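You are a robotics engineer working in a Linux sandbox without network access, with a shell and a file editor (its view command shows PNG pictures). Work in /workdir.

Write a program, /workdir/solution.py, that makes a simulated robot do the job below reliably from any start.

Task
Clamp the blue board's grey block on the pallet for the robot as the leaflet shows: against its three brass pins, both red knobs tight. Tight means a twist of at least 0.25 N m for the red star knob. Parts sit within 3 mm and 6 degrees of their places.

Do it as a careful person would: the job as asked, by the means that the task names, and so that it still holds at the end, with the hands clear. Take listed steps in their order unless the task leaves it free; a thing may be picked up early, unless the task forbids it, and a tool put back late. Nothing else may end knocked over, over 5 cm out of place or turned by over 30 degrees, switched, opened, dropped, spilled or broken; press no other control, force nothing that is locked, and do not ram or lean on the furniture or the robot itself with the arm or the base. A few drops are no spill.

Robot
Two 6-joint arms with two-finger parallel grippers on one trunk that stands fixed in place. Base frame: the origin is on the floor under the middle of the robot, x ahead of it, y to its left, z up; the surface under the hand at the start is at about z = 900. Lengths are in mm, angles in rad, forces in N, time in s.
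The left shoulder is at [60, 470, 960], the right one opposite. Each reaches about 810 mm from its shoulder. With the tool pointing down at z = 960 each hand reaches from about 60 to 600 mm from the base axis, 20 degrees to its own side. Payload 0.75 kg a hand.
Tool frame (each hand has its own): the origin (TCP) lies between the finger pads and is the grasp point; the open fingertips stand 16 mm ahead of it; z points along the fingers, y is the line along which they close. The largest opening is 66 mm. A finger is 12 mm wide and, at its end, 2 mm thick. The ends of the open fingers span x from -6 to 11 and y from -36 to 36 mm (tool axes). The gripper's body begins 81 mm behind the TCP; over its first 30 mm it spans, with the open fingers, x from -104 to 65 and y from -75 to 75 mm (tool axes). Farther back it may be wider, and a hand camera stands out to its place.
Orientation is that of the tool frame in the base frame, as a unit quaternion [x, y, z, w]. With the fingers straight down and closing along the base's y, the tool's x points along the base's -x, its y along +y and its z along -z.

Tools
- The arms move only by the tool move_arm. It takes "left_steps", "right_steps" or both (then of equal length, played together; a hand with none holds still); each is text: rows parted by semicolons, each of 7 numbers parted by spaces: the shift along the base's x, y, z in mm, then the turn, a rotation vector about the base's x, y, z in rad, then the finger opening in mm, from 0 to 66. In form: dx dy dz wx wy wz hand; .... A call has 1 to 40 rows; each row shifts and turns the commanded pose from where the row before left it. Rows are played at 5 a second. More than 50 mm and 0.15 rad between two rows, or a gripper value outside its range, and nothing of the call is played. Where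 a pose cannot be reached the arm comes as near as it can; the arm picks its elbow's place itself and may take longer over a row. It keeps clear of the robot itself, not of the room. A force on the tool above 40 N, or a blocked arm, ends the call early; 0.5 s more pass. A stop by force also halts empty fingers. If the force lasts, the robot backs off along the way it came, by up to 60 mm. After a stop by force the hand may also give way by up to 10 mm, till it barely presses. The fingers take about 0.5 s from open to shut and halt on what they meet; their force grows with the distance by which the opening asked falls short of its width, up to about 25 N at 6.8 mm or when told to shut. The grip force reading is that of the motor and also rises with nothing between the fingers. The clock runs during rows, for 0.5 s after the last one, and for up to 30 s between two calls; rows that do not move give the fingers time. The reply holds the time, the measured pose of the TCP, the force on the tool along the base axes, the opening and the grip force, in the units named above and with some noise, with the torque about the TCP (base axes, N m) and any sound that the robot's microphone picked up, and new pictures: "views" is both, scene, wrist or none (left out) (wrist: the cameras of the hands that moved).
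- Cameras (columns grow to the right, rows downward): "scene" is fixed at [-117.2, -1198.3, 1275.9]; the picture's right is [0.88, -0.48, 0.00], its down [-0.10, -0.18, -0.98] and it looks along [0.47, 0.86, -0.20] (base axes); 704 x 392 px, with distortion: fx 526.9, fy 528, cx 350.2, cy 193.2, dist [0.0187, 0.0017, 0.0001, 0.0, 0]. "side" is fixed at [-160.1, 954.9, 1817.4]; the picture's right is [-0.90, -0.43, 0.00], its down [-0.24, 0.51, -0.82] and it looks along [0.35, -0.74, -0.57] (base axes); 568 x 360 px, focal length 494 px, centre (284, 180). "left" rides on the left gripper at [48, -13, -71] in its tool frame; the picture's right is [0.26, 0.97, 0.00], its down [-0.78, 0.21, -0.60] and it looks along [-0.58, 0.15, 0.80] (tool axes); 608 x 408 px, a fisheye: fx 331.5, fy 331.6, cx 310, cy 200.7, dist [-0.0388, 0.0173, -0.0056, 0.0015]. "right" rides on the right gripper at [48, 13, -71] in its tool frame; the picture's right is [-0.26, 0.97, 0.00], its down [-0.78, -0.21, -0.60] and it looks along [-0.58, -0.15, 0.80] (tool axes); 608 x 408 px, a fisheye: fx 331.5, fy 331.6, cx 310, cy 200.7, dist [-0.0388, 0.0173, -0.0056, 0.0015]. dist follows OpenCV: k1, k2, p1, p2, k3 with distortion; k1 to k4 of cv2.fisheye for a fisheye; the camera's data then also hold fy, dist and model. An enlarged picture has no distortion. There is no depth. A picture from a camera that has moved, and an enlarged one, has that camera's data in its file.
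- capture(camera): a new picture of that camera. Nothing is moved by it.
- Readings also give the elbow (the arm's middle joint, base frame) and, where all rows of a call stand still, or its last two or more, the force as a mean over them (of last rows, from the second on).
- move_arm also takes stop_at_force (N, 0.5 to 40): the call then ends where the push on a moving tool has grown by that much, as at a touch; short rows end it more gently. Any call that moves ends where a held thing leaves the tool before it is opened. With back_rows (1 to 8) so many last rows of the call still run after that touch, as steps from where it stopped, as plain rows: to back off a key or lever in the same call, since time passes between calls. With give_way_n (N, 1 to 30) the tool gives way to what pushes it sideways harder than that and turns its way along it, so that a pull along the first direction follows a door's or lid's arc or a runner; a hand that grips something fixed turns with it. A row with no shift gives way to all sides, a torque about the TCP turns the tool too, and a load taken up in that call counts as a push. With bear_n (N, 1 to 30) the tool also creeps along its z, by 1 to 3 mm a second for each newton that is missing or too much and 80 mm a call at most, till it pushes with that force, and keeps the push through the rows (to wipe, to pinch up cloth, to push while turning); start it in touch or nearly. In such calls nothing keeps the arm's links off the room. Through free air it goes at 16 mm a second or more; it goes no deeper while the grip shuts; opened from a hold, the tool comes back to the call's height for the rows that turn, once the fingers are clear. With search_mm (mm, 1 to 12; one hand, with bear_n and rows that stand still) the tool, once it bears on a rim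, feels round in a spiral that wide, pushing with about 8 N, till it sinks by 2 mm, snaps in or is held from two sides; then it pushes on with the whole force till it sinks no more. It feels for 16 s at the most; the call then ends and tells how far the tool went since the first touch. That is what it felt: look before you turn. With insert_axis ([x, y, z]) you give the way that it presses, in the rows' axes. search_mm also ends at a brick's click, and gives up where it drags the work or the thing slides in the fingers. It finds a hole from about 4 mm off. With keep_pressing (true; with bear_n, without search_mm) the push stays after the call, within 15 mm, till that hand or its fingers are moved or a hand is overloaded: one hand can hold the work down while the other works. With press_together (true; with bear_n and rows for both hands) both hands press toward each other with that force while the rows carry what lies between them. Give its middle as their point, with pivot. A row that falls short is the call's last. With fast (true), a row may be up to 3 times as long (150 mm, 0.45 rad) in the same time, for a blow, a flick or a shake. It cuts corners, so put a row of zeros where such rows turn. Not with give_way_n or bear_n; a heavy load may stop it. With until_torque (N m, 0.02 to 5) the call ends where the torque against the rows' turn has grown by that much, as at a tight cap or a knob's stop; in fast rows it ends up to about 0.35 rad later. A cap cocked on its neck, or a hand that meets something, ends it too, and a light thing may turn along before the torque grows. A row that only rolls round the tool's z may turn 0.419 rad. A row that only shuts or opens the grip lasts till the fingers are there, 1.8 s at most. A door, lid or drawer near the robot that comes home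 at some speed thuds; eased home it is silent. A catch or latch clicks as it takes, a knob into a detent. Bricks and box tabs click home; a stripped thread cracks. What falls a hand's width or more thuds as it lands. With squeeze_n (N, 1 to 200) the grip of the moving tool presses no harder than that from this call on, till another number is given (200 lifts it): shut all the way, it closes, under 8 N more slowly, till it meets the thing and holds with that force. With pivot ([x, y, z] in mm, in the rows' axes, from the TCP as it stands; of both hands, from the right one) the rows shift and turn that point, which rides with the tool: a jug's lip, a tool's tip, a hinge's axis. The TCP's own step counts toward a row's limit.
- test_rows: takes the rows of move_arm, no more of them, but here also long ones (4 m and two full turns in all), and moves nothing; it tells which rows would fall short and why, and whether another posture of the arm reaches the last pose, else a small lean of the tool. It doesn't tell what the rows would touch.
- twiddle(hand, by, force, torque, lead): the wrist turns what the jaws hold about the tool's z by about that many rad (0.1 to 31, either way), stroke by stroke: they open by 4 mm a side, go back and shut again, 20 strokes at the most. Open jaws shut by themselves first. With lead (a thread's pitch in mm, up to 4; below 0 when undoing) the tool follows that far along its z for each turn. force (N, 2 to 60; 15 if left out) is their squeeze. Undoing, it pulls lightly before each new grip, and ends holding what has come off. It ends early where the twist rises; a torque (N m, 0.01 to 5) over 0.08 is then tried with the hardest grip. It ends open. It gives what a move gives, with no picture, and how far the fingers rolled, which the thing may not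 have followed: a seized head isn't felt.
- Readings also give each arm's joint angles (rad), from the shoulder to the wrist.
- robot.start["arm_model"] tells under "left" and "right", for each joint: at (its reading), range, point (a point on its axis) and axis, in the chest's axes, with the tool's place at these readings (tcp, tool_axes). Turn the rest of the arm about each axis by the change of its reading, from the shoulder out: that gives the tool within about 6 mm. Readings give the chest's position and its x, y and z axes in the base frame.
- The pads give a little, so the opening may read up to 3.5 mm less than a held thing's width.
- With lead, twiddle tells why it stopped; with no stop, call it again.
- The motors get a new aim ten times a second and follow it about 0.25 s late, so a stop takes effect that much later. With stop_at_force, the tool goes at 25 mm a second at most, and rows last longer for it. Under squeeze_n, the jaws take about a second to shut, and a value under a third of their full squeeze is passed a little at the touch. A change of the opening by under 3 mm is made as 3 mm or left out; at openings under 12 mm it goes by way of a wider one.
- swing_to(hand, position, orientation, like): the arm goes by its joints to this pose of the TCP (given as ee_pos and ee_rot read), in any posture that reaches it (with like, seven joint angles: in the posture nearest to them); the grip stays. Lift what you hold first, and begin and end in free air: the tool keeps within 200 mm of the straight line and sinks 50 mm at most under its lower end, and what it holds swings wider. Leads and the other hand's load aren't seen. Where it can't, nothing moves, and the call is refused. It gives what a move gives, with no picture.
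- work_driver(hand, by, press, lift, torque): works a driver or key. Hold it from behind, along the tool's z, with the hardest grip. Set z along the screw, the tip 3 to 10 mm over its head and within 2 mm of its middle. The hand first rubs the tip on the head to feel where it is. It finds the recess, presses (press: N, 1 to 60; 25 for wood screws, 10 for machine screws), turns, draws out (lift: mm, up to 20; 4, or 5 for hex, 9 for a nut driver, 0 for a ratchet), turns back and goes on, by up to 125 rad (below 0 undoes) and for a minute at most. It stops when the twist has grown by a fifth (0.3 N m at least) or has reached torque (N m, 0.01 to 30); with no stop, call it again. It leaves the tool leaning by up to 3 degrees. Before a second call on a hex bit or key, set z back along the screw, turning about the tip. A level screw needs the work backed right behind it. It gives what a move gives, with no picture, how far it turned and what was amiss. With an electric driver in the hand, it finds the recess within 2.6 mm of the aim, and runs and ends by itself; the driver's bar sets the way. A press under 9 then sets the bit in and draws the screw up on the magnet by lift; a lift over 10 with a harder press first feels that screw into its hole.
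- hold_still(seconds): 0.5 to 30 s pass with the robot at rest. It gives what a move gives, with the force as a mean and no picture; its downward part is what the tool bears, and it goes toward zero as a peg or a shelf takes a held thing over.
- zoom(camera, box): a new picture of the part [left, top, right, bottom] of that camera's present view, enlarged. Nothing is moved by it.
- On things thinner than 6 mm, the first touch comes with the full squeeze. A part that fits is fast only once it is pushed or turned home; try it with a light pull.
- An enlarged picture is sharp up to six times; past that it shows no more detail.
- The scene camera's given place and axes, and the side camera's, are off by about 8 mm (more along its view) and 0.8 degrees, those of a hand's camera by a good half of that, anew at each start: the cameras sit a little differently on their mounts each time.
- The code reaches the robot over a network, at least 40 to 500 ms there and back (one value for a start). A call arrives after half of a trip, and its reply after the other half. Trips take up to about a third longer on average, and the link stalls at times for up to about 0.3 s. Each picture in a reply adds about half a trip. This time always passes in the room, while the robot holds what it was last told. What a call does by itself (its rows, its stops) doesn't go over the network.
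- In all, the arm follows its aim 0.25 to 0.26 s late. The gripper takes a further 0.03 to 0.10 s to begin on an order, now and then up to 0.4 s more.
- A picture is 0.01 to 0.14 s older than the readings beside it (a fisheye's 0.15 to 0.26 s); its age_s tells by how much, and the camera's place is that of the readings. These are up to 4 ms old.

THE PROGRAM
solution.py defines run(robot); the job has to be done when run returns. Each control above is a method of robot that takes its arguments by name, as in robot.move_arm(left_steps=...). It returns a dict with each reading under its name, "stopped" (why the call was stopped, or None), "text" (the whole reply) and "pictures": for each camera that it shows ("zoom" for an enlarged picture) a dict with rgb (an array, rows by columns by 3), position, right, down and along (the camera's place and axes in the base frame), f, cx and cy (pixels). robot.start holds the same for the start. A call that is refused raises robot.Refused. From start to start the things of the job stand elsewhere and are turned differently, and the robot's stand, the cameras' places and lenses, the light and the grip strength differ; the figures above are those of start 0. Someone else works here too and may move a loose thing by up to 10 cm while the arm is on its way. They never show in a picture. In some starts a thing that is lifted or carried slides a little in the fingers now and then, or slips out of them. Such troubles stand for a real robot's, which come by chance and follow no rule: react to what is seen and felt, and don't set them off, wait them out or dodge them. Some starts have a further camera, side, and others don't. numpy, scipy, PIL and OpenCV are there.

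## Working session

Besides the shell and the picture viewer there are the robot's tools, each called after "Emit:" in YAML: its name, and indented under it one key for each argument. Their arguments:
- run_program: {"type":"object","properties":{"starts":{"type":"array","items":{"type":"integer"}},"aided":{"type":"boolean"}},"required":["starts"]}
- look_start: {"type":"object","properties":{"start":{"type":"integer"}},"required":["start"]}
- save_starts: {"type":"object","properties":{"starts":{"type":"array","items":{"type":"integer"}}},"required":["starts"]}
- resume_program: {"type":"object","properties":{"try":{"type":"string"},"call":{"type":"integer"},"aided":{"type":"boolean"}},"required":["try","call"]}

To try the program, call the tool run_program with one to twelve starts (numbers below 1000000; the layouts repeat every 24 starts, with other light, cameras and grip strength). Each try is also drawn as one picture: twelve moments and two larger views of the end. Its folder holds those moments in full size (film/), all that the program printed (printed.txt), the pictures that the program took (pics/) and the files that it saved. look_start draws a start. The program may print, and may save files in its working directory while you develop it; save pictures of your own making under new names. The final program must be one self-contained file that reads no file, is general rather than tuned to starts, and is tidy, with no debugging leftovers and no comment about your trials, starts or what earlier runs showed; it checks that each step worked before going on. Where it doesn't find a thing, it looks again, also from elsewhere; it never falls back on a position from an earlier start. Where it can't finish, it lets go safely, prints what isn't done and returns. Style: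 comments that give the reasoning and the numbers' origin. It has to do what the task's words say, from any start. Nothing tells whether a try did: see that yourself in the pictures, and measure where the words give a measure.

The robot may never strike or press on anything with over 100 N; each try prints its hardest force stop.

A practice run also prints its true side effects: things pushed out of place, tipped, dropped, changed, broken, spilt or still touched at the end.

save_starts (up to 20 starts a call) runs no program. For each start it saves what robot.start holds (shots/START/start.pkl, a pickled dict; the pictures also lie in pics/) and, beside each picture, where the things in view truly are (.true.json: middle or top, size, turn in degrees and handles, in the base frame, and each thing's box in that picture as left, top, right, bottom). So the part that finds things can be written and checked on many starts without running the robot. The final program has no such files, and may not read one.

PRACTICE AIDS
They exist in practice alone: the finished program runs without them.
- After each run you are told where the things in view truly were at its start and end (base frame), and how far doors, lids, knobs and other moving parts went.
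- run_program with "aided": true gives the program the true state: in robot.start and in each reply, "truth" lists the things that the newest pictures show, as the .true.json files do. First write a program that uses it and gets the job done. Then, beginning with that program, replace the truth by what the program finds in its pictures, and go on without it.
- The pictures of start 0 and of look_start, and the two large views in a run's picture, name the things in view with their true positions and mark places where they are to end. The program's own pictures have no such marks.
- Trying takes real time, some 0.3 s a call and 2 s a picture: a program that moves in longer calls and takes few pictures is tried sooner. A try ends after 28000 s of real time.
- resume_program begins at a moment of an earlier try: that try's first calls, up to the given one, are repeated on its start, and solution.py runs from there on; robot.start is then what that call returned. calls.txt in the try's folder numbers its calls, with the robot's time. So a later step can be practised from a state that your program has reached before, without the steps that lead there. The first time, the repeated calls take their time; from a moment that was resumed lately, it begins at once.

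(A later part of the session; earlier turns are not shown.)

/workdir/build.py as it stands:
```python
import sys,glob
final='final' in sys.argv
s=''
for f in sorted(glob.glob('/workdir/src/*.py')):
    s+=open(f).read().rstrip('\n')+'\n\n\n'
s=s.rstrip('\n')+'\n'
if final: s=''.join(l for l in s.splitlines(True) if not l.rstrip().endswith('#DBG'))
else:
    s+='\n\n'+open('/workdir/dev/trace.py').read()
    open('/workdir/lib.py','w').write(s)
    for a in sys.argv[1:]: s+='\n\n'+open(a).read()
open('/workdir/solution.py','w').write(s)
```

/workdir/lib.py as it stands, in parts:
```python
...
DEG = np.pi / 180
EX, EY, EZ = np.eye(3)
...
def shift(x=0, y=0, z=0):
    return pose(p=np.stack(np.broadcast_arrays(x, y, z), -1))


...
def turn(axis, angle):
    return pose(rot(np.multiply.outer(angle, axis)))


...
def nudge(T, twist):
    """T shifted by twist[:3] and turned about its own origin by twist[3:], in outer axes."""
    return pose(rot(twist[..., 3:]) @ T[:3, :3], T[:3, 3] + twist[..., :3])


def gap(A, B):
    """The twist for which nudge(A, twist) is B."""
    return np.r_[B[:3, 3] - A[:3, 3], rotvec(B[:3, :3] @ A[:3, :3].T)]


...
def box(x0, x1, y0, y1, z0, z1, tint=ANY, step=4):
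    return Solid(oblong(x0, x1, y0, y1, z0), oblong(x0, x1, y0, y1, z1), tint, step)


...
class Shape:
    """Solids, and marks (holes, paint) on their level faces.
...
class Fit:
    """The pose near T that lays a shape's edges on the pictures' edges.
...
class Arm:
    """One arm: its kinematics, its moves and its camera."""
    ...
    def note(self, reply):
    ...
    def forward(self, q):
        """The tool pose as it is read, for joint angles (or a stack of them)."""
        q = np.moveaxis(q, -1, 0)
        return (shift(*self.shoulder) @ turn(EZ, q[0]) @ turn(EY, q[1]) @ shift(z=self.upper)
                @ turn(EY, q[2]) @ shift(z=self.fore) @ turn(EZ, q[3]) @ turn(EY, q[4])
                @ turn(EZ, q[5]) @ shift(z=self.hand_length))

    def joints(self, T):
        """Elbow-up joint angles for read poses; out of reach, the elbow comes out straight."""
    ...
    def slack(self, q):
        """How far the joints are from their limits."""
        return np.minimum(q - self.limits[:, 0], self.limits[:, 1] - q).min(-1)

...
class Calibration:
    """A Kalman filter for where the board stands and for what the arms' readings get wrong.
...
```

```bash
cd /workdir; for f in dev/dims.py dev/e2.py dev/kin.py dev/trace.py dev/viz.py a6.py a8.py mont.py tr.py; do echo "#### $f"; cat $f; done; ls runs runs/006_start3
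```

```text
#### dev/dims.py
import sys;sys.path[:0]=['/workdir','/workdir/dev']
from lib import *
from viz import grid
np.set_printoptions(linewidth=220,suppress=True,precision=2)
def campose(c):
    u,_,vt=np.linalg.svd(np.array([c['right'],c['down'],c['along']]).T)
    return pose(u@vt,c['position'])
def draw(v,items,others=(),im=None,crop=False):
    im=v.rgb.copy() if im is None else im;U=[]
    for shape,T in items:
        E=v.edges(shape,T,others)
        if not len(E): continue
        u,n,J=v.project(E,T);o,w=v.match(u,n,E[:,9:],np.full(len(E),3));U.append(u)
        for p,g in zip(u,(w>.3)&(np.abs(o)<1.2)):
            cv2.circle(im,tuple(np.round(p*4).astype(int).tolist()),4,(0,255,0) if g else (255,0,255),-1,shift=2)
    if crop and U:
        u=np.vstack(U);c=(u.min(0)+u.max(0))/2;h=int(np.ptp(u,axis=0).max()/2+25)
        im=cv2.getRectSubPix(im,(2*h,2*h),tuple(np.round(c)+.5))
    return im
def refine(make,D,cases,reps=4,sig=2,reach=(6,4,3,3,3,3,3,3)):
    """cases: list of dict(T, prior, views, arg)"""
    keys=list(D);D=dict(D)
    for rep in range(reps):
        A=np.eye(len(keys))/sig**2;b=np.zeros(len(keys));cache={};sup=[]
        for c in cases:
            rows=[]
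            for v,arg in zip(c['views'],c.get('args') or [None]*len(c['views'])):
                if arg not in cache: cache[arg]=[make(type('o',(),d),arg) for d in [D]+[{**D,k:D[k]+1e-4} for k in keys]]
                S=cache[arg];T=c['T'];Es=[v.edges(s,T,c.get('others',())) for s in S]
                if len(set(map(len,Es)))>1 or not len(Es[0]): continue
                u,n,J=v.project(Es[0],T);o,w=v.match(u,n,Es[0][:,9:],np.full(len(u),reach[rep]))
                Jd=np.array([((v.pixels(apply(T,e[:,:3]))-u)*n).sum(1)/1e-4 for e in Es[1:]]).T
                rows.append((J,Jd,o,w))
            c['lin']=None
            if not rows: continue
            J,Jd,o,w=(np.concatenate(x) for x in zip(*rows));sup.append(np.mean(w*(np.abs(o)<1.2)));w=w/(1+(o/(.4*reach[rep]))**2)**2
            W=np.linalg.inv(c['prior']);c.setdefault('T0',c['T'])
            Hc=np.linalg.inv(J.T@(J*w[:,None])+W);B=J.T@(Jd*w[:,None]);gc=J.T@(w*o)-W@gap(c['T0'],c['T'])
            A+=Jd.T@(Jd*w[:,None])-B.T@Hc@B;b+=Jd.T@(w*o)-B.T@Hc@gc;c['lin']=Hc,B,gc
        dx=np.linalg.solve(A,b);D={k:D[k]+dx[i] for i,k in enumerate(keys)}
        for c in cases:
            if c['lin']: Hc,B,gc=c['lin'];c['T']=nudge(c['T'],Hc@(gc-B@dx))
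    print(round(np.mean(sup),2),{k:round(float(x),2) for k,x in D.items()})
    return D
#### dev/e2.py
LOG=[]
def shot(robot,a,tag,target=None,half=0.75,centre=None):
    c=robot.start['pictures'][a.h]
    X=inv(pose(Ro.from_quat(robot.start[a.h+'_ee_rot']).as_matrix(),robot.start[a.h+'_ee_pos']))@campose(c)
    if centre is None:
        v=(inv(a.k.fk(a.q)@X)@np.r_[target,1])[:3];centre=v[:2]/v[2]
    P=fish_px(c,np.array(centre)+half*np.array([[-1,-1],[1,-1],[-1,1],[1,1]]))
    b=[max(P[0,0],P[2,0],0),max(P[0,1],P[1,1],0),min(P[1,0],P[3,0],608),min(P[2,1],P[3,1],408)]
    r=robot.zoom(camera=a.h,box=[int(round(v)) for v in b])
    LOG.append(dict(tag=tag,h=a.h,q=a.q.copy(),pic=r['pictures']['zoom'],last={k:v for k,v in a.last.items() if k not in('pictures','truth','text')}))
def run(robot):
    tr={t['name']:t for t in robot.start['truth']}
    B=np.array(tr['clamp kit board']['centre']);B[2]=920
    P=np.array(tr['steel pallet']['centre']);P[2]=920
    rng=np.random.default_rng(1)
    for h,C in(('left',P),('right',B)):
        a=XArm(robot,h);q0=a.qc.copy()
        for g in (66,45,25,0,66):
            a.goq(a.qc,hold=3,g=g);shot(robot,a,'fing%d'%g,centre=[0,0.1],half=0.85)
        n=0
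        while n<14:
            t=C+[rng.uniform(-30,10),rng.uniform(-70,70),0]
            R=down(rng.uniform(-100,100) if n%2 else rng.uniform(-30,30),rng.uniform(-25,20),rng.uniform(-25,25))
            p=t-R@np.array([0.05,0,1])*rng.uniform(130,230)
            if p[2]<1060 or p[0]>500: continue
            q,e=a.k.ik(pose(R,p),a.qc)
            if q[2]<0.25: continue
            if not a.go(p,R,hold=2): continue
            shot(robot,a,'view',t,0.75);n+=1
        a.goq(q0)
        if h=='left':
            a.go([300,470,1160],down(0))
    pickle.dump((robot.start,LOG),open('log.pkl','wb'))
#### dev/kin.py
import pickle, numpy as np, cv2
from scipy.spatial.transform import Rotation as Ro

def rot(v):
    return cv2.Rodrigues(np.asarray(v, float).reshape(3))[0]
def rotvec(R):
    return Ro.from_matrix(R).as_rotvec()
def pose(R=None, p=(0, 0, 0)):
    T = np.eye(4)
    if R is not None: T[:3, :3] = R
    T[:3, 3] = p
    return T
def inv(T):
    return pose(T[:3, :3].T, -T[:3, :3].T @ T[:3, 3])
J6=[0,1,3,4,5,6]
class Kin:
    def __init__(s,start,h):
        m=start['arm_model'][h]
        s.at=np.array(m['at'])[J6]; s.lim=np.array(m['range'])[J6]
        c=np.array([0,0,960.])
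        s.pt=np.array(m['point'])[J6]+c; a=np.array(m['axis'])[J6]; s.ax=a/np.linalg.norm(a,axis=1)[:,None]
        u,_,vt=np.linalg.svd(np.array(m['tool_axes']).T)
        s.T0=pose(u@vt,np.array(m['tcp'])+c)
    def fk(s,q,full=False):
        T=np.eye(4);P=[];A=[];L=[]
        for i in range(6):
            P.append(T[:3,:3]@s.pt[i]+T[:3,3]);A.append(T[:3,:3]@s.ax[i])
            R=rot(s.ax[i]*(q[i]-s.at[i])); T=T@pose(R,s.pt[i]-R@s.pt[i]); L.append(T)
        T=T@s.T0
        if not full: return T
        P=np.array(P);A=np.array(A)
        return T,np.vstack([np.cross(A,T[:3,3]-P).T,A.T]),P,A,L
    def ik(s,T,q):
        q=np.array(q,float)
        for _ in range(60):
            Tc,J,*_=s.fk(q,True)
            e=np.r_[T[:3,3]-Tc[:3,3],200*rotvec(T[:3,:3]@Tc[:3,:3].T)]
            if np.linalg.norm(e)<1e-3: break
            J[3:]*=200
            d=np.linalg.solve(J.T@J+25*np.eye(6),J.T@e); q+=d*min(1,0.3/np.abs(d).max())
        return q,np.linalg.norm(e)
def down(yaw,tilt=0,side=0):
    return (Ro.from_euler('z',yaw,degrees=True)*Ro.from_euler('x',side,degrees=True)*Ro.from_euler('y',180-tilt,degrees=True)).as_matrix()
class XArm:
    def __init__(s,robot,h):
        s.r=robot;s.h=h;s.k=Kin(robot.start,h);s.q=np.array(robot.start[h+'_joint angles'])[J6];s.qc=s.q.copy();s.g=66;s.log=[]
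    def goq(s,q,hold=1,g=None):
        if g is not None: s.g=g
        q=np.array(q,float)
        T0=s.k.fk(s.qc);T1=s.k.fk(q)
        n=int(max(1,np.ceil(np.linalg.norm(T1[:3,3]-T0[:3,3])/25),np.ceil(np.abs(q-s.qc).sum()/0.14)))
        rows=[]
        for i in range(n):
            T=s.k.fk(s.qc+(q-s.qc)*(i+1)/n)
            rows.append(' '.join('%.6f'%v for v in [*(T[:3,3]-T0[:3,3]),*rotvec(T[:3,:3]@T0[:3,:3].T),s.g]));T0=T
        rows+=['0 0 0 0 0 0 %g'%s.g]*hold
        while rows:
            r=s.r.move_arm(**{s.h+'_steps':';'.join(rows[:40])});rows=rows[40:]
            if r['stopped'] or 'reach' in r['text']: print(r['stopped'],[l for l in r['text'].split('\n') if 'reach' in l])
        s.qc=q.copy();s.q=np.array(r[s.h+'_joint angles'])[J6];s.last=r
        s.log.append(dict(qc=s.qc.copy(),q=s.q.copy(),p=r[s.h+'_ee_pos'],F=r[s.h+'_force'],M=r[s.h+'_ft_torque'],t=r['t']))
        return r
    def go(s,p,R,**kw):
        q,e=s.k.ik(pose(R,p),s.qc)
        if e>0.1 or (q<s.k.lim[:,0]+0.03).any() or (q>s.k.lim[:,1]-0.03).any():
            return None
        return s.goq(q,**kw)
def fish_px(c,xy):
    xy=np.atleast_2d(xy);r=np.hypot(xy[:,0],xy[:,1])+1e-12;th=np.arctan(r);k=c['dist']
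    td=th*(1+k[0]*th**2+k[1]*th**4+k[2]*th**6+k[3]*th**8)
    return np.c_[c['cx']+c['f']*xy[:,0]*td/r,c['cy']+c['fy']*xy[:,1]*td/r]
def campose(c):
    u,_,vt=np.linalg.svd(np.array([c['right'],c['down'],c['along']]).T)
    return pose(u@vt,c['position'])
#### dev/trace.py
import pickle, time, os
TRACE = {'on': False, 'n': 0, 'now': 0}
def say(*a):
    with np.printoptions(precision=2, suppress=True, linewidth=200):
        t = '%6.1f ' % TRACE['now'] + ' '.join('%.2f' % x if isinstance(x, (float, np.floating)) else str(x) for x in a)
    if TRACE['on']:
        open('log.txt', 'a').write(t + '\n')
    elif TRACE.get('echo'):
        print(t)
def keep(tag, **d):
    if TRACE['on']:
        with open('trace.pkl', 'ab') as f:
            pickle.dump(dict(tag=tag, t=TRACE['now'], **d), f)
#### dev/viz.py
import cv2,numpy as np
def grid(ims,out='/workdir/m.png',cols=4,size=400,labels=None):
    T=[]
    for k,i in enumerate(ims):
        if i.ndim==2: i=np.dstack([i]*3)
        i=np.ascontiguousarray(np.clip(i,0,255).astype(np.uint8))
        s=size/max(i.shape[:2]);i=cv2.resize(i,None,fx=s,fy=s,interpolation=cv2.INTER_AREA if s<1 else cv2.INTER_CUBIC)
        cv2.putText(i,str(labels[k] if labels else k),(3,14),0,0.5,(0,255,0),1)
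        T.append(i)
    h=max(t.shape[0] for t in T);w=max(t.shape[1] for t in T);cols=min(cols,len(T))
    M=np.zeros((h*((len(T)+cols-1)//cols),w*cols,3),np.uint8)
    for k,t in enumerate(T): M[k//cols*h:k//cols*h+t.shape[0],k%cols*w:k%cols*w+t.shape[1]]=t
    cv2.imwrite(out,M[...,::-1])
def rectify(rgb,K,T,c,z,half=(100,150),s=3):
    """rows: +x downward, cols: +y to the right"""
    X,Y=np.meshgrid(np.arange(-half[0],half[0],1/s),np.arange(-half[1],half[1],1/s),indexing='ij')
    P=np.stack([X+c[0],Y+c[1],X*0+z],-1);V=(P-T[:3,3])@T[:3,:3]
    u=K[1]+K[0]*V[...,0]/V[...,2];v=K[2]+K[0]*V[...,1]/V[...,2]
    u[V[...,2]<1]=-10
    return cv2.remap(rgb,u.astype('f'),v.astype('f'),cv2.INTER_LINEAR)
#### a6.py
from dev.dims import *
class FR:
    def __init__(s,st): s.start=st
def P(sh,T): return (sh,T)
OUT={}
for s,f,Pp,Bp in((6,'005',(460,320),(390,-10)),(7,'005',(510,270),(440,-60)),(4,'005',(460,220),(390,-110)),(3,'006',(460,120),(390,-210))):
    st,L=pickle.load(open(f'runs/{f}_start{s}/log.pkl','rb'));cal=Calibration();A={h:Arm(FR(st),h,cal) for h in('left','right')}
    cal.state[:2]=np.array(Bp)-Pp;cal.state[[3,21]]=-Pp[0];cal.state[[4,22]]=-Pp[1]
    c0=Calibration().cov
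    for i,sg in ((3, 300), (4, 300), (5, 15), (8, 0.3)): cal.cov[np.ix_([i,i+18],[i,i+18])]-=sg**2
    cal.cov[:3,:3]=np.diag([.3,.3,1e-5]);OUT[s]=[];rng=np.random.default_rng(0);seen=set()
    for l in L:
        if 'last' not in l or l['tag']=='fing0': continue
        a=A[l['h']];a.note(l['last']);v=View(l['pic'],np.eye(4));hs=hand_shape(a.width,True);cal.loosen(a,.0007)
        msg=''
        for sh,rel,nz in((hs,lambda x:inv(cal.errors(a,x)[2]),[.1]*3+[.001]*3),(PALLET,lambda x:inv(a.camera(x)),[.3]*3+[.001]*3),(BOARD,lambda x:inv(a.camera(x))@cal.board(x),[.3]*3+[.001]*3))[::1]:
            T,J,C=cal.expect(rel);C=C+spread(nz)
            if len(v.edges(sh,T))<60: continue
            big=np.trace(C[:3,:3])>20
            if big and sh is PALLET and a.name=='right': continue
            f=max((Fit(sh,nudge(T,rng.multivariate_normal(np.zeros(6),C)*(i>0)*.7),C,[v],reaches=(24,14,9,5,3) if big else (9,5,3)) for i in range(20 if big else 1)),key=lambda f:f.merit)
            msg+=f' {sh.name} {f.support:.2f} {f.seen} '+str(np.round(gap(inv(T),inv(f.T))*[1,1,1,57,57,57],1))
            if f.support>.35: cal.learn(rel,f.T,C,f.cov)
            v.hand=[(hs,inv(cal.errors(a)[2]))]
        v.T=a.camera();v.hand=[(hs,a.tool)];OUT[s].append((l['tag'],v,l.get('truth')))
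    print(cal.state[3:].reshape(2,18)*([1]*3+[57]*9+[1]*3+[57]*3))
pickle.dump(OUT,open('views.pkl','wb'))
#### a8.py
from dev.dims import *
import json,glob
OUT=pickle.load(open('views.pkl','rb'))
PP={6:(460,320,924),7:(510,270,924),4:(460,220,924),3:(460,120,924)}
def pin(d,_=None): return Shape('pin',[rod(d.sr,d.z0,-12,YELLOW),rod(d.r,-12,d.z1,YELLOW),Solid(circle(d.r,d.z1),circle(d.r2,12),YELLOW)])
def pillar(d,_=None): return Shape('p',[rod(d.r,-d.h,d.h),rod(d.sr,d.h,d.z1),rod(d.sr,-d.z1,-d.h),Solid(circle(d.sr,d.z1),circle(d.r2,43)),Solid(circle(d.r2,-43),circle(d.sr,-d.z1))])
def block(d,_=None): return Shape('b',[box(-d.x,d.x,-d.y,d.y,-32,32)])
def strap(d,_=None):
    o=lambda z:np.array([[d.x0,-d.w,z],[d.x1,-d.w,z],[d.x2,-d.n,z],[d.x2,d.n,z],[d.x1,d.w,z],[d.x0,d.w,z]])
    return Shape('s',[Solid(o(-6),o(6),DARK,3)],[loop(circle(d.r,6,0,0,16),DARK),loop(circle(d.r2,6,d.hx,0,16),DARK)])
def knob(d,_=None):
    a=(np.arange(7)[:,None]*360/7+[-d.a,0,d.a,180/7-d.b,180/7+d.b]).ravel()*DEG;r=np.tile([d.R,d.R1,d.R,d.r,d.r],7)
    o=lambda z:np.c_[r*np.cos(a),r*np.sin(a),0*a+z]
    return Shape('k',[rod(20,d.z0,8)],drawn=[Solid(o(d.z0),o(8),RED,3)],slack=3.8)
O=lambda D:type('o',(),D);ims=[]
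for name,mk,D,off in(('pin',pin,dict(sr=4.75,z0=-26,r=8,z1=10,r2=7),shift(z=7)),('pillar',pillar,dict(r=11,h=32,sr=4.75,z1=42,r2=4),np.eye(4)),('block',block,dict(x=36,y=17),np.eye(4)),
   ('strap',strap,dict(x0=-48,x1=26,x2=44,w=13,n=7.5,r=6.3,r2=6.3,hx=-36),turn(EZ,np.pi)@shift(2)),('knob',knob,dict(a=13,b=4,R=20,R1=20,r=17,z0=-8),shift(z=7))):
    cases=[];sh=mk(O(D))
    for s in OUT:
        TT={tuple(t['centre']):t for f in glob.glob(f'shots/{s}/pics/*.true.json') for t in json.load(open(f))['things'] if name in t['name']}
        for c,t in TT.items():
            T=shift(*(np.array(c)-PP[s]))@turn(EZ,t['yaw']*DEG)@turn(EX,t['tilt']*DEG)@off
            if t['tilt'] not in(0,90): continue
            for tag,v,_ in OUT[s]:
                if norm(v.T[:3,3]-T[:3,3])>260 or len(v.edges(sh,T))<.9*len(sh.edges(apply(inv(T),v.T[:3,3]))): continue
                pr=spread([1.5,1.5,.5,.004,.004,.1])
                f=max((Fit(sh,T@turn(EZ,y*DEG),pr,[v]) for y in(range(0,51,10) if name=='knob' else [0])),key=lambda f:f.merit)
                if f.support>.3: cases.append(dict(T=f.T,prior=pr,views=[v],s=s))
    print(name,len(cases));D=refine(mk,D,cases,6,reach=(8,6,5,4,3,3));print(np.mean([c['T'][2,3] for c in cases]))
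    for c in (cases[len(cases)//2],cases[-1]): ims.append(draw(c['views'][0],[(mk(O(D)),c['T'])],crop=True))
grid(ims[::2]+ims[1::2],cols=5,size=320)
#### mont.py
import sys
from PIL import Image, ImageDraw
def mont(files,out,cols=2,scale=1.0):
    ims=[Image.open(f).convert('RGB') for f in files]
    ims=[i.resize((int(i.width*scale),int(i.height*scale)),Image.LANCZOS) for i in ims]
    w=max(i.width for i in ims);h=max(i.height for i in ims)
    rows=(len(ims)+cols-1)//cols
    M=Image.new('RGB',(w*cols,h*rows))
    for k,i in enumerate(ims):
        ImageDraw.Draw(i).text((3,3),'/'.join(files[k].split('/')[-3:]),fill=(0,255,0))
        M.paste(i,(w*(k%cols),h*(k//cols)))
    M.save(out)
if __name__=='__main__':
    mont(sys.argv[4:],sys.argv[1],int(sys.argv[2]),float(sys.argv[3]))
#### tr.py
import json,glob,pickle,sys
for s in map(int,sys.argv[1:]):
    T={}
    for f in glob.glob(f'shots/{s}/pics/*.true.json'):
        for t in json.load(open(f))['things']:
            T[(t['name'],tuple(t['centre']))]=t
    d=pickle.load(open(f'shots/{s}/start.pkl','rb'))
    print('==',s,list(d['pictures']),d['right_ee_pos'],d['left_ee_pos'],d['chest position'],d['arm_model']['right']['point'][1], d['pictures']['right']['f'],d['pictures']['right']['rgb'].shape,d['pictures']['right'].get('model'))
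    print('; '.join(f"{k[0].split()[-1]} {[int(v) for v in k[1]]} y{t.get('yaw'):.0f} t{t.get('tilt')}"+(f" {t['size']}" if 'block' in k[0] else '') for k,t in sorted(T.items()) if any(w in k[0] for w in('pin','pillar','block','board','pallet'))))
runs:
002_start0
003_start6
004_start6
005_start4
005_start6
005_start7
006_start3

runs/006_start3:
calls.txt
film
film.png
log.pkl
pics
printed.txt
solution.py
```

View /workdir/start0/pics/000_scene.png

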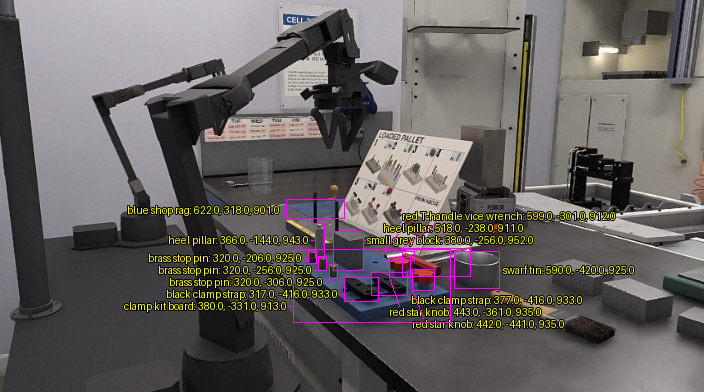

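```bash
cd /workdir; ls pics runs/002_start0/pics runs/003_start6/pics | head -60; python3 - <<'E'
import re
s=open('a8.py').read()
s=s.replace("a=(np.arange(7)[:,None]*360/7+[-d.a,0,d.a,180/7-d.b,180/7+d.b]).ravel()*DEG;r=np.tile([d.R,d.R1,d.R,d.r,d.r],7)","a=(np.arange(6)[:,None]*60+[-d.a,d.a,30-d.b,30+d.c]).ravel()*DEG;r=np.tile([d.R,d.R1,d.r,d.r1],6)")
s=s.replace("dict(a=13,b=4,R=20,R1=20,r=17,z0=-8)","dict(a=13.5,b=5,c=5,R=20,R1=20,r=17,r1=17,z0=-8)").replace("range(0,51,10)","range(0,60,10)")
s=s.replace("f=max((Fit(sh,T@turn(EZ,y*DEG),pr,[v])","oth=[(Shape('b',[box(-900,900,-900,900,-30,-4.2)]),np.eye(4))] if name=='pin' and T[2,3]>5 else []\n                f=max((Fit(sh,T@turn(EZ,y*DEG),pr,[v],oth)").replace("views=[v],s=s)","views=[v],s=s,others=oth)")
open('a8.py','w').write(s)
E
time python3 a8.py
```

```text
pics:

runs/002_start0/pics:
000_left.json
000_left.png
000_right.json
000_right.png
000_scene.json
000_scene.png
000_side.json
000_side.png
001_zoom.json
001_zoom.png
002_zoom.json
002_zoom.png
003_zoom.json
003_zoom.png
004_zoom.json
004_zoom.png
005_zoom.json
005_zoom.png

runs/003_start6/pics:
000_left.json
000_left.png
000_right.json
000_right.png
000_scene.json
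000_scene.png
000_side.json
000_side.png
002_left.json
002_left.png
003_zoom.json
003_zoom.png
034_left.json
034_left.png
035_zoom.json
035_zoom.png
038_left.json
038_left.png
039_zoom.json
039_zoom.png
041_left.json
041_left.png
042_zoom.json
042_zoom.png
pin 18
0.71 {'sr': 5.79, 'z0': -22.23, 'r': 7.22, 'z1': 11.71, 'r2': 6.94}
6.573877844227162
pillar 1
0.49 {'r': 10.86, 'h': 32.26, 'sr': 4.94, 'z1': 41.18, 'r2': 3.03}
-13.511617252126037
block 13
0.81 {'x': 35.87, 'y': 16.93}
27.29937881033512
strap 31
0.86 {'x0': -48.06, 'x1': 26.05, 'x2': 44.01, 'w': 12.88, 'n': 6.94, 'r': 6.57, 'r2': 6.56, 'hx': -36.15}
8.262510971947863
knob 24
0.71 {'a': 13.41, 'b': 5.71, 'c': 5.69, 'R': 20.01, 'R1': 20.04, 'r': 16.61, 'r1': 16.64, 'z0': -7.88}
17.540910622431447
real	0m6.902s
user	0m6.415s
sys	0m0.658s
```

View /workdir/m.png

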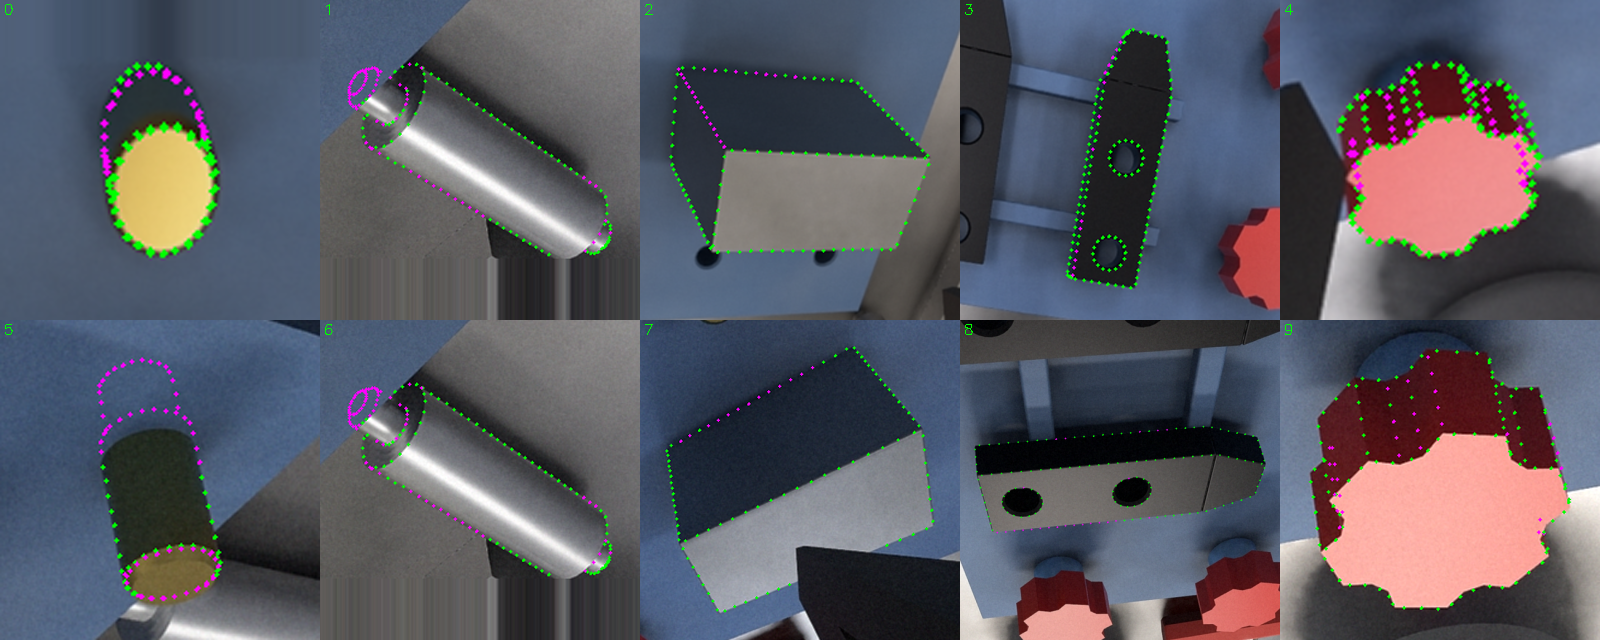

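```bash
cd /workdir; tail -40 runs/004_start6/solution.py; head -c 3500 runs/004_start6/printed.txt; ls runs/004_start6; python3 - <<'E'
import pickle,json,glob
d=pickle.load(open('shots/0/start.pkl','rb'))
print(d['arm_model']['left']['range'])
print({k:v for k,v in d['pictures']['left'].items() if k!='rgb'})
for t in json.load(open('shots/0/pics/000_side.true.json'))['things']: print(t)
E
```

```text
            d=np.linalg.solve(J.T@J+25*np.eye(6),J.T@e); q+=d*min(1,0.3/np.abs(d).max())
        return q,np.linalg.norm(e)
def down(yaw,tilt=0,side=0):
    return (Ro.from_euler('z',yaw,degrees=True)*Ro.from_euler('x',side,degrees=True)*Ro.from_euler('y',180-tilt,degrees=True)).as_matrix()
class XArm:
    def __init__(s,robot,h):
        s.r=robot;s.h=h;s.k=Kin(robot.start,h);s.q=np.array(robot.start[h+'_joint angles'])[J6];s.qc=s.q.copy();s.g=66;s.log=[]
    def goq(s,q,hold=1,g=None):
        if g is not None: s.g=g
        q=np.array(q,float)
        T0=s.k.fk(s.qc);T1=s.k.fk(q)
        n=int(max(1,np.ceil(np.linalg.norm(T1[:3,3]-T0[:3,3])/25),np.ceil(np.abs(q-s.qc).sum()/0.14)))
        rows=[]
        for i in range(n):
            T=s.k.fk(s.qc+(q-s.qc)*(i+1)/n)
            rows.append(' '.join('%.6f'%v for v in [*(T[:3,3]-T0[:3,3]),*rotvec(T[:3,:3]@T0[:3,:3].T),s.g]));T0=T
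        rows+=['0 0 0 0 0 0 %g'%s.g]*hold
        while rows:
            r=s.r.move_arm(**{s.h+'_steps':';'.join(rows[:40])});rows=rows[40:]
            if r['stopped'] or 'reach' in r['text']: print(r['stopped'],[l for l in r['text'].split('\n') if 'reach' in l])
        s.qc=q.copy();s.q=np.array(r[s.h+'_joint angles'])[J6];s.last=r
        s.log.append(dict(qc=s.qc.copy(),q=s.q.copy(),p=r[s.h+'_ee_pos'],F=r[s.h+'_force'],M=r[s.h+'_ft_torque'],t=r['t']))
        return r
    def go(s,p,R,**kw):
        q,e=s.k.ik(pose(R,p),s.qc)
        if e>0.1 or (q<s.k.lim[:,0]+0.03).any() or (q>s.k.lim[:,1]-0.03).any():
            return None
        return s.goq(q,**kw)
def run(robot):
    a=XArm(robot,'left')
    a.go([420,300,1090],down(0))
    q0=a.qc.copy()
    for j in range(6):
        for d in list(range(1,9))+list(range(7,-9,-1))+list(range(-7,1)):
            q=q0.copy();q[j]+=d*(0.003 if j<3 else 0.006);a.goq(q)
    rng=np.random.default_rng(0)
    for i in range(60):
        r=a.go([rng.uniform(250,450),rng.uniform(280,480),rng.uniform(1070,1150)],down(rng.uniform(-90,60),rng.uniform(-20,30),rng.uniform(-20,20)))
        if r: a.goq(a.qc,hold=5)
    pickle.dump((robot.start,a.log),open('log.pkl','wb'))
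calls.txt
film
film.png
log.pkl
pics
printed.txt
solution.py
[[-3.05433, 3.05433], [-1.81514, 1.22173], [0.0, 0.0], [0.03491, 3.10669], [-3.05433, 3.05433], [-1.8326, 2.19911], [-3.05433, 3.05433]]
{'position': array([ 252.5,  458.3, 1227.9]), 'right': array([-2.536e-01,  9.673e-01,  4.000e-04]), 'down': array([0.7833, 0.2051, 0.5869]), 'along': array([ 0.5676,  0.1492, -0.8097]), 'f': 331.5, 'cx': 310.0, 'cy': 200.7, 'fy': 331.6, 'dist': array([-0.0388,  0.0173, -0.0056,  0.0015]), 'model': 'fisheye', 'age_s': 0.229}
{'name': 'brass stop pin', 'centre': [320.0, -206.0, 925.0], 'size': [16.0, 16.0, 38.0], 'yaw': -90.0, 'tilt': 0, 'foot_top_z': [906.0, 944.0], 'box': [302, 182, 307, 191]}
{'name': 'brass stop pin', 'centre': [320.0, -256.0, 925.0], 'size': [16.0, 16.0, 38.0], 'yaw': -90.0, 'tilt': 0, 'foot_top_z': [906.0, 944.0], 'box': [308, 174, 313, 183]}
{'name': 'brass stop pin', 'centre': [320.0, -306.0, 925.0], 'size': [16.0, 16.0, 38.0], 'yaw': -90.0, 'tilt': 0, 'foot_top_z': [906.0, 944.0], 'box': [314, 166, 319, 175]}
{'name': 'small grey block', 'centre': [380.0, -256.0, 952.0], 'size': [72.0, 34.0, 64.0], 'yaw': -90.0, 'tilt': 0, 'foot_top_z': [920.0, 984.0], 'box': [284, 154, 303, 184]}
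{'name': 'heel pillar', 'centre': [518.0, -238.0, 911.0], 'size': [22.0, 22.0, 86.0], 'yaw': 90.0, 'tilt': 90, 'foot_top_z': [898.0, 924.0], 'box': [242, 166, 264, 177]}
{'name': 'black clamp strap', 'centre': [317.0, -416.0, 933.0], 'size': [92.0, 26.0, 12.0], 'yaw': -90.0, 'tilt': 0, 'foot_top_z': [927.0, 939.0], 'box': [323, 146, 338, 163]}
{'name': 'heel pillar', 'centre': [366.0, -144.0, 943.0], 'size': [22.0, 22.0, 86.0], 'yaw': 112.0, 'tilt': 0, 'foot_top_z': [900.0, 986.0], 'box': [279, 178, 286, 202]}
{'name': 'black clamp strap', 'centre': [377.0, -416.0, 933.0], 'size': [92.0, 26.0, 12.0], 'yaw': -90.0, 'tilt': 0, 'foot_top_z': [927.0, 939.0], 'box': [306, 142, 322, 158]}
{'name': 'red star knob', 'centre': [443.0, -361.0, 935.0], 'size': [39.0, 39.0, 30.0], 'yaw': -90.0, 'tilt': 0, 'foot_top_z': [920.0, 950.0], 'box': [284, 146, 296, 158]}
{'name': 'red star knob', 'centre': [442.0, -441.0, 935.0], 'size': [39.0, 39.0, 30.0], 'yaw': -90.0, 'tilt': 0, 'foot_top_z': [920.0, 950.0], 'box': [294, 136, 305, 148]}
{'name': 'clamp kit board', 'centre': [380.0, -331.0, 913.0], 'size': [300.0, 190.0, 27.0], 'yaw': -90.0, 'tilt': 0, 'foot_top_z': [900.0, 927.0], 'box': [257, 141, 345, 202]}
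{'name': 'red T-handle vice wrench', 'centre': [599.0, -301.0, 912.0], 'size': [110.0, 152.0, 25.0], 'yaw': -85.0, 'tilt': 1, 'foot_top_z': [899.0, 925.0], 'box': [226, 150, 267, 169]}
{'name': 'swarf tin', 'centre': [590.0, -420.0, 925.0], 'size': [90.0, 88.0, 50.0], 'yaw': -90.0, 'tilt': 0, 'foot_top_z': [900.0, 950.0], 'box': [247, 127, 272, 150]}
{'name': 'blue shop rag', 'centre': [622.0, 318.0, 901.0], 'corners': [[732.0, 214.0, 901.0], [726.0, 432.0, 901.0], [506.0, 427.0, 901.0], [512.0, 209.0, 901.0]], 'top_z': 902.0, 'own_corners': [[506.0, 427.0, 901.0], [512.0, 209.0, 901.0], [732.0, 214.0, 901.0], [726.0, 432.0, 901.0]], 'lies_open': 1.0, 'box': [52, 237, 176, 319]}
```

```bash
cd /workdir; python3 - <<'E'
import pickle,numpy as np
np.set_printoptions(linewidth=250,suppress=True,precision=1)
st,L=pickle.load(open('runs/004_start6/log.pkl','rb'))
q0=L[0]['qc']
for j in range(6):
    S=L[1+32*j:33+32*j]
    print(j,'cmd',' '.join('%3.0f'%((l['qc']-q0)[j]*1000) for l in S))
    print(j,'act',' '.join('%3.0f'%((l['q']-q0)[j]*1000) for l in S))
R=L[193:]
E=np.array([(l['q']-l['qc'])*1000 for l in R])
print(E[0::2].mean(0),E[0::2].std(0));print(E[1::2].mean(0),E[1::2].std(0))
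print(np.array([l['F'] for l in R]).std(0),np.array([l['M'] for l in R]).std(0)*100)
print(np.c_[E[:16],[l['F'] for l in R[:16]]])
E
sed -n 1,6p runs/004_start6/calls.txt | cut -c1-250
```

```text
0 cmd   3   6   9  12  15  18  21  24  21  18  15  12   9   6   3   0  -3  -6  -9 -12 -15 -18 -21 -24 -21 -18 -15 -12  -9  -6  -3   0
0 act -10  -3   1   4   8  11  15  18  18  16  13  11   9   8   4   1  -8 -10 -12 -13 -17 -19 -24 -27 -27 -27 -20 -19 -15 -12  -8  -3
1 cmd   3   6   9  12  15  18  21  24  21  18  15  12   9   6   3   0  -3  -6  -9 -12 -15 -18 -21 -24 -21 -18 -15 -12  -9  -6  -3   0
1 act  -2  -0  -0  -0  10  14  14  14  14  14  15  15  15  15  14  14  14  14  12   8   7   1  -0  -9  -9 -11 -11 -11 -11 -11 -11 -11
2 cmd   3   6   9  12  15  18  21  24  21  18  15  12   9   6   3   0  -3  -6  -9 -12 -15 -18 -21 -24 -21 -18 -15 -12  -9  -6  -3   0
2 act   4   4   6   7  13  16  21  23  23  23  19  14   9   7   6  -0  -0  -0  -1  -8  -8 -10 -15 -17 -17 -17 -17 -17 -14  -5  -5  -5
3 cmd   6  12  18  24  30  36  42  48  42  36  30  24  18  12   6   0  -6 -12 -18 -24 -30 -36 -42 -48 -42 -36 -30 -24 -18 -12  -6   0
3 act  10  14  23  28  35  38  45  51  51  51  40  31  31  21  21  10  -0  -0 -10 -10 -19 -30 -30 -38 -38 -33 -28 -21 -16  -9  -3   3
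4 cmd   6  12  18  24  30  36  42  48  42  36  30  24  18  12   6   0  -6 -12 -18 -24 -30 -36 -42 -48 -42 -36 -30 -24 -18 -12  -6   0
4 act   3  12  21  21  29  35  36  45  47  45  40  35  31  15  10  10  -2 -11 -20 -20 -28 -32 -32 -47 -42 -40 -35 -30 -21 -13 -13  -4
5 cmd   6  12  18  24  30  36  42  48  42  36  30  24  18  12   6   0  -6 -12 -18 -24 -30 -36 -42 -48 -42 -36 -30 -24 -18 -12  -6   0
5 act   5   7  14  19  23  26  40  40  40  33  33  26  19  12   3  -2  -2  -5 -11 -25 -25 -37 -37 -42 -42 -42 -35 -33 -30 -14 -14  -9
[-8.8  5.6 -8.5  9.7 13.5 -6.7] [ 7.  12.3 11.8  9.8 12.8  8.2]
[-8.7  5.3 -8.8  9.6 13.5 -6.9] [ 7.1 12.  11.3  9.8 12.6  8.1]
[2.9 1.  1.9] [4.2 7.4 2.7]
[[-10.4  22.4 -23.    9.8  39.   -4.3   3.6  -0.9   0.8]
 [-10.4  21.4 -23.    9.8  39.   -4.3   4.2  -1.1   0.1]
 [  3.2   3.8  -1.2  -4.5  -1.3   0.5   3.2  -0.9   2.1]
 [  3.2   3.8  -1.2  -4.5  -1.3   0.5   1.6   0.3   1.8]
 [-13.8   2.8  -0.6  15.1  21.7  -2.   -4.2   1.1  -2.6]
 [-13.8   2.8  -2.6  15.1  21.7  -2.   -3.4   0.5  -2. ]
 [-16.9   9.3 -13.8  19.1  27.6 -14.8   2.   -1.4   2.6]
 [-16.9   9.3 -11.8  19.1  27.6 -14.8   2.8  -0.8   1.8]
 [ -0.6 -10.5  12.7  -8.7  -5.7 -10.5  -2.1   2.   -3.2]
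 [ -0.6 -10.5  10.7  -8.7  -5.7 -10.5  -3.2   1.5  -3.3]
 [ -7.    6.9  -3.6   5.2   4.5  -4.8   2.9  -0.9   1.7]
 [ -7.    4.9  -3.6   5.2   4.5  -4.8   3.6  -1.2   1.8]
 [-15.2  18.8  -5.8  18.8  16.7  -4.7   0.4  -0.9  -1.9]
 [-15.2  17.8  -6.8  18.8  16.7  -4.7   0.2  -0.6  -2. ]
 [ -0.5 -12.5  11.4  -4.3  -3.5  -6.9  -3.6   0.7  -2.3]
 [ -0.5 -12.5  11.4  -4.3  -3.5  -6.9  -3.7   2.5  -1.5]]
1 2.4 s move_arm
2 3.4 s move_arm
3 4.3 s move_arm
4 5.3 s move_arm
5 6.3 s move_arm
6 7.2 s move_arm
```

```bash
cd /workdir; cat > dev/e3.py <<'E'
def run(robot):
    cal=Calibration();a=Arm(robot,'left',cal);L=[]
    def play(Ts,hold=0,**kw):
        rows=[]
        for T in Ts: rows.append(gap(a.aim,T));a.aim=T
        rows+=[np.zeros(6)]*hold
        r=robot.move_arm(left_steps=';'.join(' '.join('%.5f'%v for v in [*x,66]) for x in rows),**kw);a.note(r)
        if r['stopped']: print(r['stopped'])
    def go(q):
        q0=a.joints(a.aim);n=int(np.abs(q-q0).sum()/.08)+2
        play(a.forward(np.linspace(q0,q,min(n,40))[1:]))
    def rec(tag,T): L.append((tag,a.aim,a.read,T,a.force,a.torque,a.reply['t']))
    rng=np.random.default_rng(0)
    for i in range(24):
        while True:
            az=rng.uniform(0.1,.5);r=rng.uniform(480,700)
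            T=shift(60+r*np.cos(az),470+r*np.sin(az),rng.uniform(1010,1040))@turn(EZ,az+rng.uniform(-.5,.5))@turn(EY,np.pi-rng.uniform(0,.8))
            q=a.joints(shift(z=25)@T)
            if a.slack(q)>0.02 and q[2]<1.1: break
        go(q-[0,.1,0,0,0,0]);go(q);T0=shift(z=20)@T
        for k in range(8):
            play([nudge(a.aim,gap(a.read,T0)*(1 if i%2 or k==0 else .6)*([1,1,1,1,1,1] if k<2 else [1,1,1,0,0,0]))]);rec(('s',i,k),T0)
        for k in range(1,9):
            T1=shift(z=-2.5*k)@T0
            e=gap(a.read,T1)*[1,1,0,0,0,0]*(i//2%2)
            play([nudge(a.aim,e+[0,0,-2.5,0,0,0])]);rec(('d',i,k),T1)
        go(q-[0,.1,0,0,0,0])
    pickle.dump(L,open('log.pkl','wb'))
E
python3 build.py dev/e3.py
```

```text
(no output)
```

Emit:
run_program:
  starts: [0,1]
  aided: true

```text
start 0: the program ran to its end; ended at 505 s after 456 calls; force stops 0; side effects: none; picture: runs/007_start0/film.png
truly, at the start (base frame, mm): brass stop pin middle [320.0, -206.0, 925.0], turned -90.0 degrees; brass stop pin middle [320.0, -256.0, 925.0], turned -90.0 degrees; brass stop pin middle [320.0, -306.0, 925.0], turned -90.0 degrees; small grey block middle [380.0, -256.0, 952.0], turned -90.0 degrees; heel pillar middle [518.0, -238.0, 911.0], turned 90.0 degrees; black clamp strap middle [317.0, -416.0, 933.0], turned -90.0 degrees; heel pillar middle [366.0, -144.0, 943.0], turned 112.0 degrees; black clamp strap middle [377.0, -416.0, 933.0], turned -90.0 degrees; red star knob middle [443.0, -361.0, 935.0], turned -90.0 degrees; red star knob middle [442.0, -441.0, 935.0], turned -90.0 degrees; clamp kit board middle [380.0, -331.0, 913.0], turned -90.0 degrees; red T-handle vice wrench middle [599.0, -301.0, 912.0], turned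 -85.0 degrees; swarf tin middle [590.0, -420.0, 925.0], turned -90.0 degrees; blue shop rag middle [622.0, 318.0, 901.0], its own corners [[506.0, 427.0, 901.0], [512.0, 209.0, 901.0], [732.0, 214.0, 901.0], [726.0, 432.0, 901.0]], 100% lying open
truly, at the end (base frame, mm): brass stop pin middle [320.0, -206.0, 925.0], turned -90.0 degrees; brass stop pin middle [320.0, -256.0, 925.0], turned -90.0 degrees; brass stop pin middle [320.0, -306.0, 925.0], turned -90.0 degrees; small grey block middle [380.0, -256.0, 952.0], turned -90.0 degrees; heel pillar middle [518.0, -238.0, 911.0], turned 90.0 degrees; black clamp strap middle [317.0, -416.0, 933.0], turned -90.0 degrees; heel pillar middle [366.0, -144.0, 943.0], turned 112.0 degrees; black clamp strap middle [377.0, -416.0, 933.0], turned -90.0 degrees; red star knob middle [443.0, -361.0, 935.0], turned -90.0 degrees; red star knob middle [442.0, -441.0, 935.0], turned -90.0 degrees; rubber stamp middle [790.0, 630.0, 879.0], turned -80.0 degrees; job card middle [570.0, 650.0, 840.0], turned -94.0 degrees; clamp kit board middle [380.0, -331.0, 913.0], turned -90.0 degrees; blue shop rag middle [622.0, 318.0, 901.0], its own corners [[506.0, 427.0, 901.0], [512.0, 209.0, 901.0], [732.0, 214.0, 901.0], [726.0, 432.0, 901.0]], 100% lying open; red T-handle vice wrench middle [599.0, -301.0, 912.0], turned -85.0 degrees; swarf tin middle [590.0, -420.0, 925.0], turned -90.0 degrees
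truly, parts that move: side bench top drawer slides from 0 (shut) to 400 (open) mm: 0 at the start, 0 to 0 on the way, 0 at the end

start 1: the program ran to its end; ended at 483 s after 456 calls; force stops 0; side effects: none; picture: runs/007_start1/film.png
truly, at the start (base frame, mm): brass stop pin middle [279.0, -100.0, 919.0], turned -101.0 degrees; brass stop pin middle [330.0, -135.0, 925.0], turned -90.0 degrees; brass stop pin middle [278.0, -152.0, 919.0], turned -96.0 degrees; small grey block middle [390.0, -135.0, 952.0], turned -90.0 degrees; heel pillar middle [528.0, -111.0, 911.0], turned 89.0 degrees; black clamp strap middle [328.0, -295.0, 933.0], turned -90.0 degrees; heel pillar middle [281.0, -64.0, 943.0], turned -75.0 degrees; black clamp strap middle [388.0, -295.0, 933.0], turned -90.0 degrees; red star knob middle [453.0, -240.0, 935.0], turned -90.0 degrees; red star knob middle [453.0, -320.0, 935.0], turned -90.0 degrees; clamp kit board middle [390.0, -210.0, 913.0], turned -90.0 degrees; steel pallet middle [460.0, 120.0, 955.0], turned -90.0 degrees; red T-handle vice wrench middle [599.0, -201.0, 912.0], turned -85.0 degrees; swarf tin middle [590.0, -320.0, 925.0], turned -90.0 degrees; swarf curl middle [597.0, -320.0, 909.0], turned -87.0 degrees; pallet leaflet middle [705.0, 83.0, 1033.0], turned -88.0 degrees
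truly, at the end (base frame, mm): brass stop pin middle [279.0, -100.0, 919.0], turned -101.0 degrees; brass stop pin middle [330.0, -135.0, 925.0], turned -90.0 degrees; brass stop pin middle [278.0, -152.0, 919.0], turned -96.0 degrees; small grey block middle [390.0, -135.0, 952.0], turned -90.0 degrees; heel pillar middle [528.0, -111.0, 911.0], turned 89.0 degrees; black clamp strap middle [328.0, -295.0, 933.0], turned -90.0 degrees; heel pillar middle [281.0, -64.0, 943.0], turned -75.0 degrees; black clamp strap middle [388.0, -295.0, 933.0], turned -90.0 degrees; red star knob middle [453.0, -240.0, 935.0], turned -90.0 degrees; red star knob middle [453.0, -320.0, 935.0], turned -90.0 degrees; blue shop rag middle [622.0, 418.0, 901.0], its own corners [[506.0, 527.0, 901.0], [512.0, 309.0, 901.0], [732.0, 314.0, 901.0], [726.0, 531.0, 901.0]], 100% lying open; clamp kit board middle [390.0, -210.0, 913.0], turned -90.0 degrees; rubber stamp middle [790.0, 730.0, 879.0], turned -80.0 degrees; job card middle [570.0, 750.0, 840.0], turned -94.0 degrees; red T-handle vice wrench middle [599.0, -201.0, 912.0], turned -85.0 degrees; swarf tin middle [590.0, -320.0, 925.0], turned -90.0 degrees
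truly, parts that move: side bench top drawer slides from 0 (shut) to 400 (open) mm: 0 at the start, 0 to 0 on the way, 0 at the end
```

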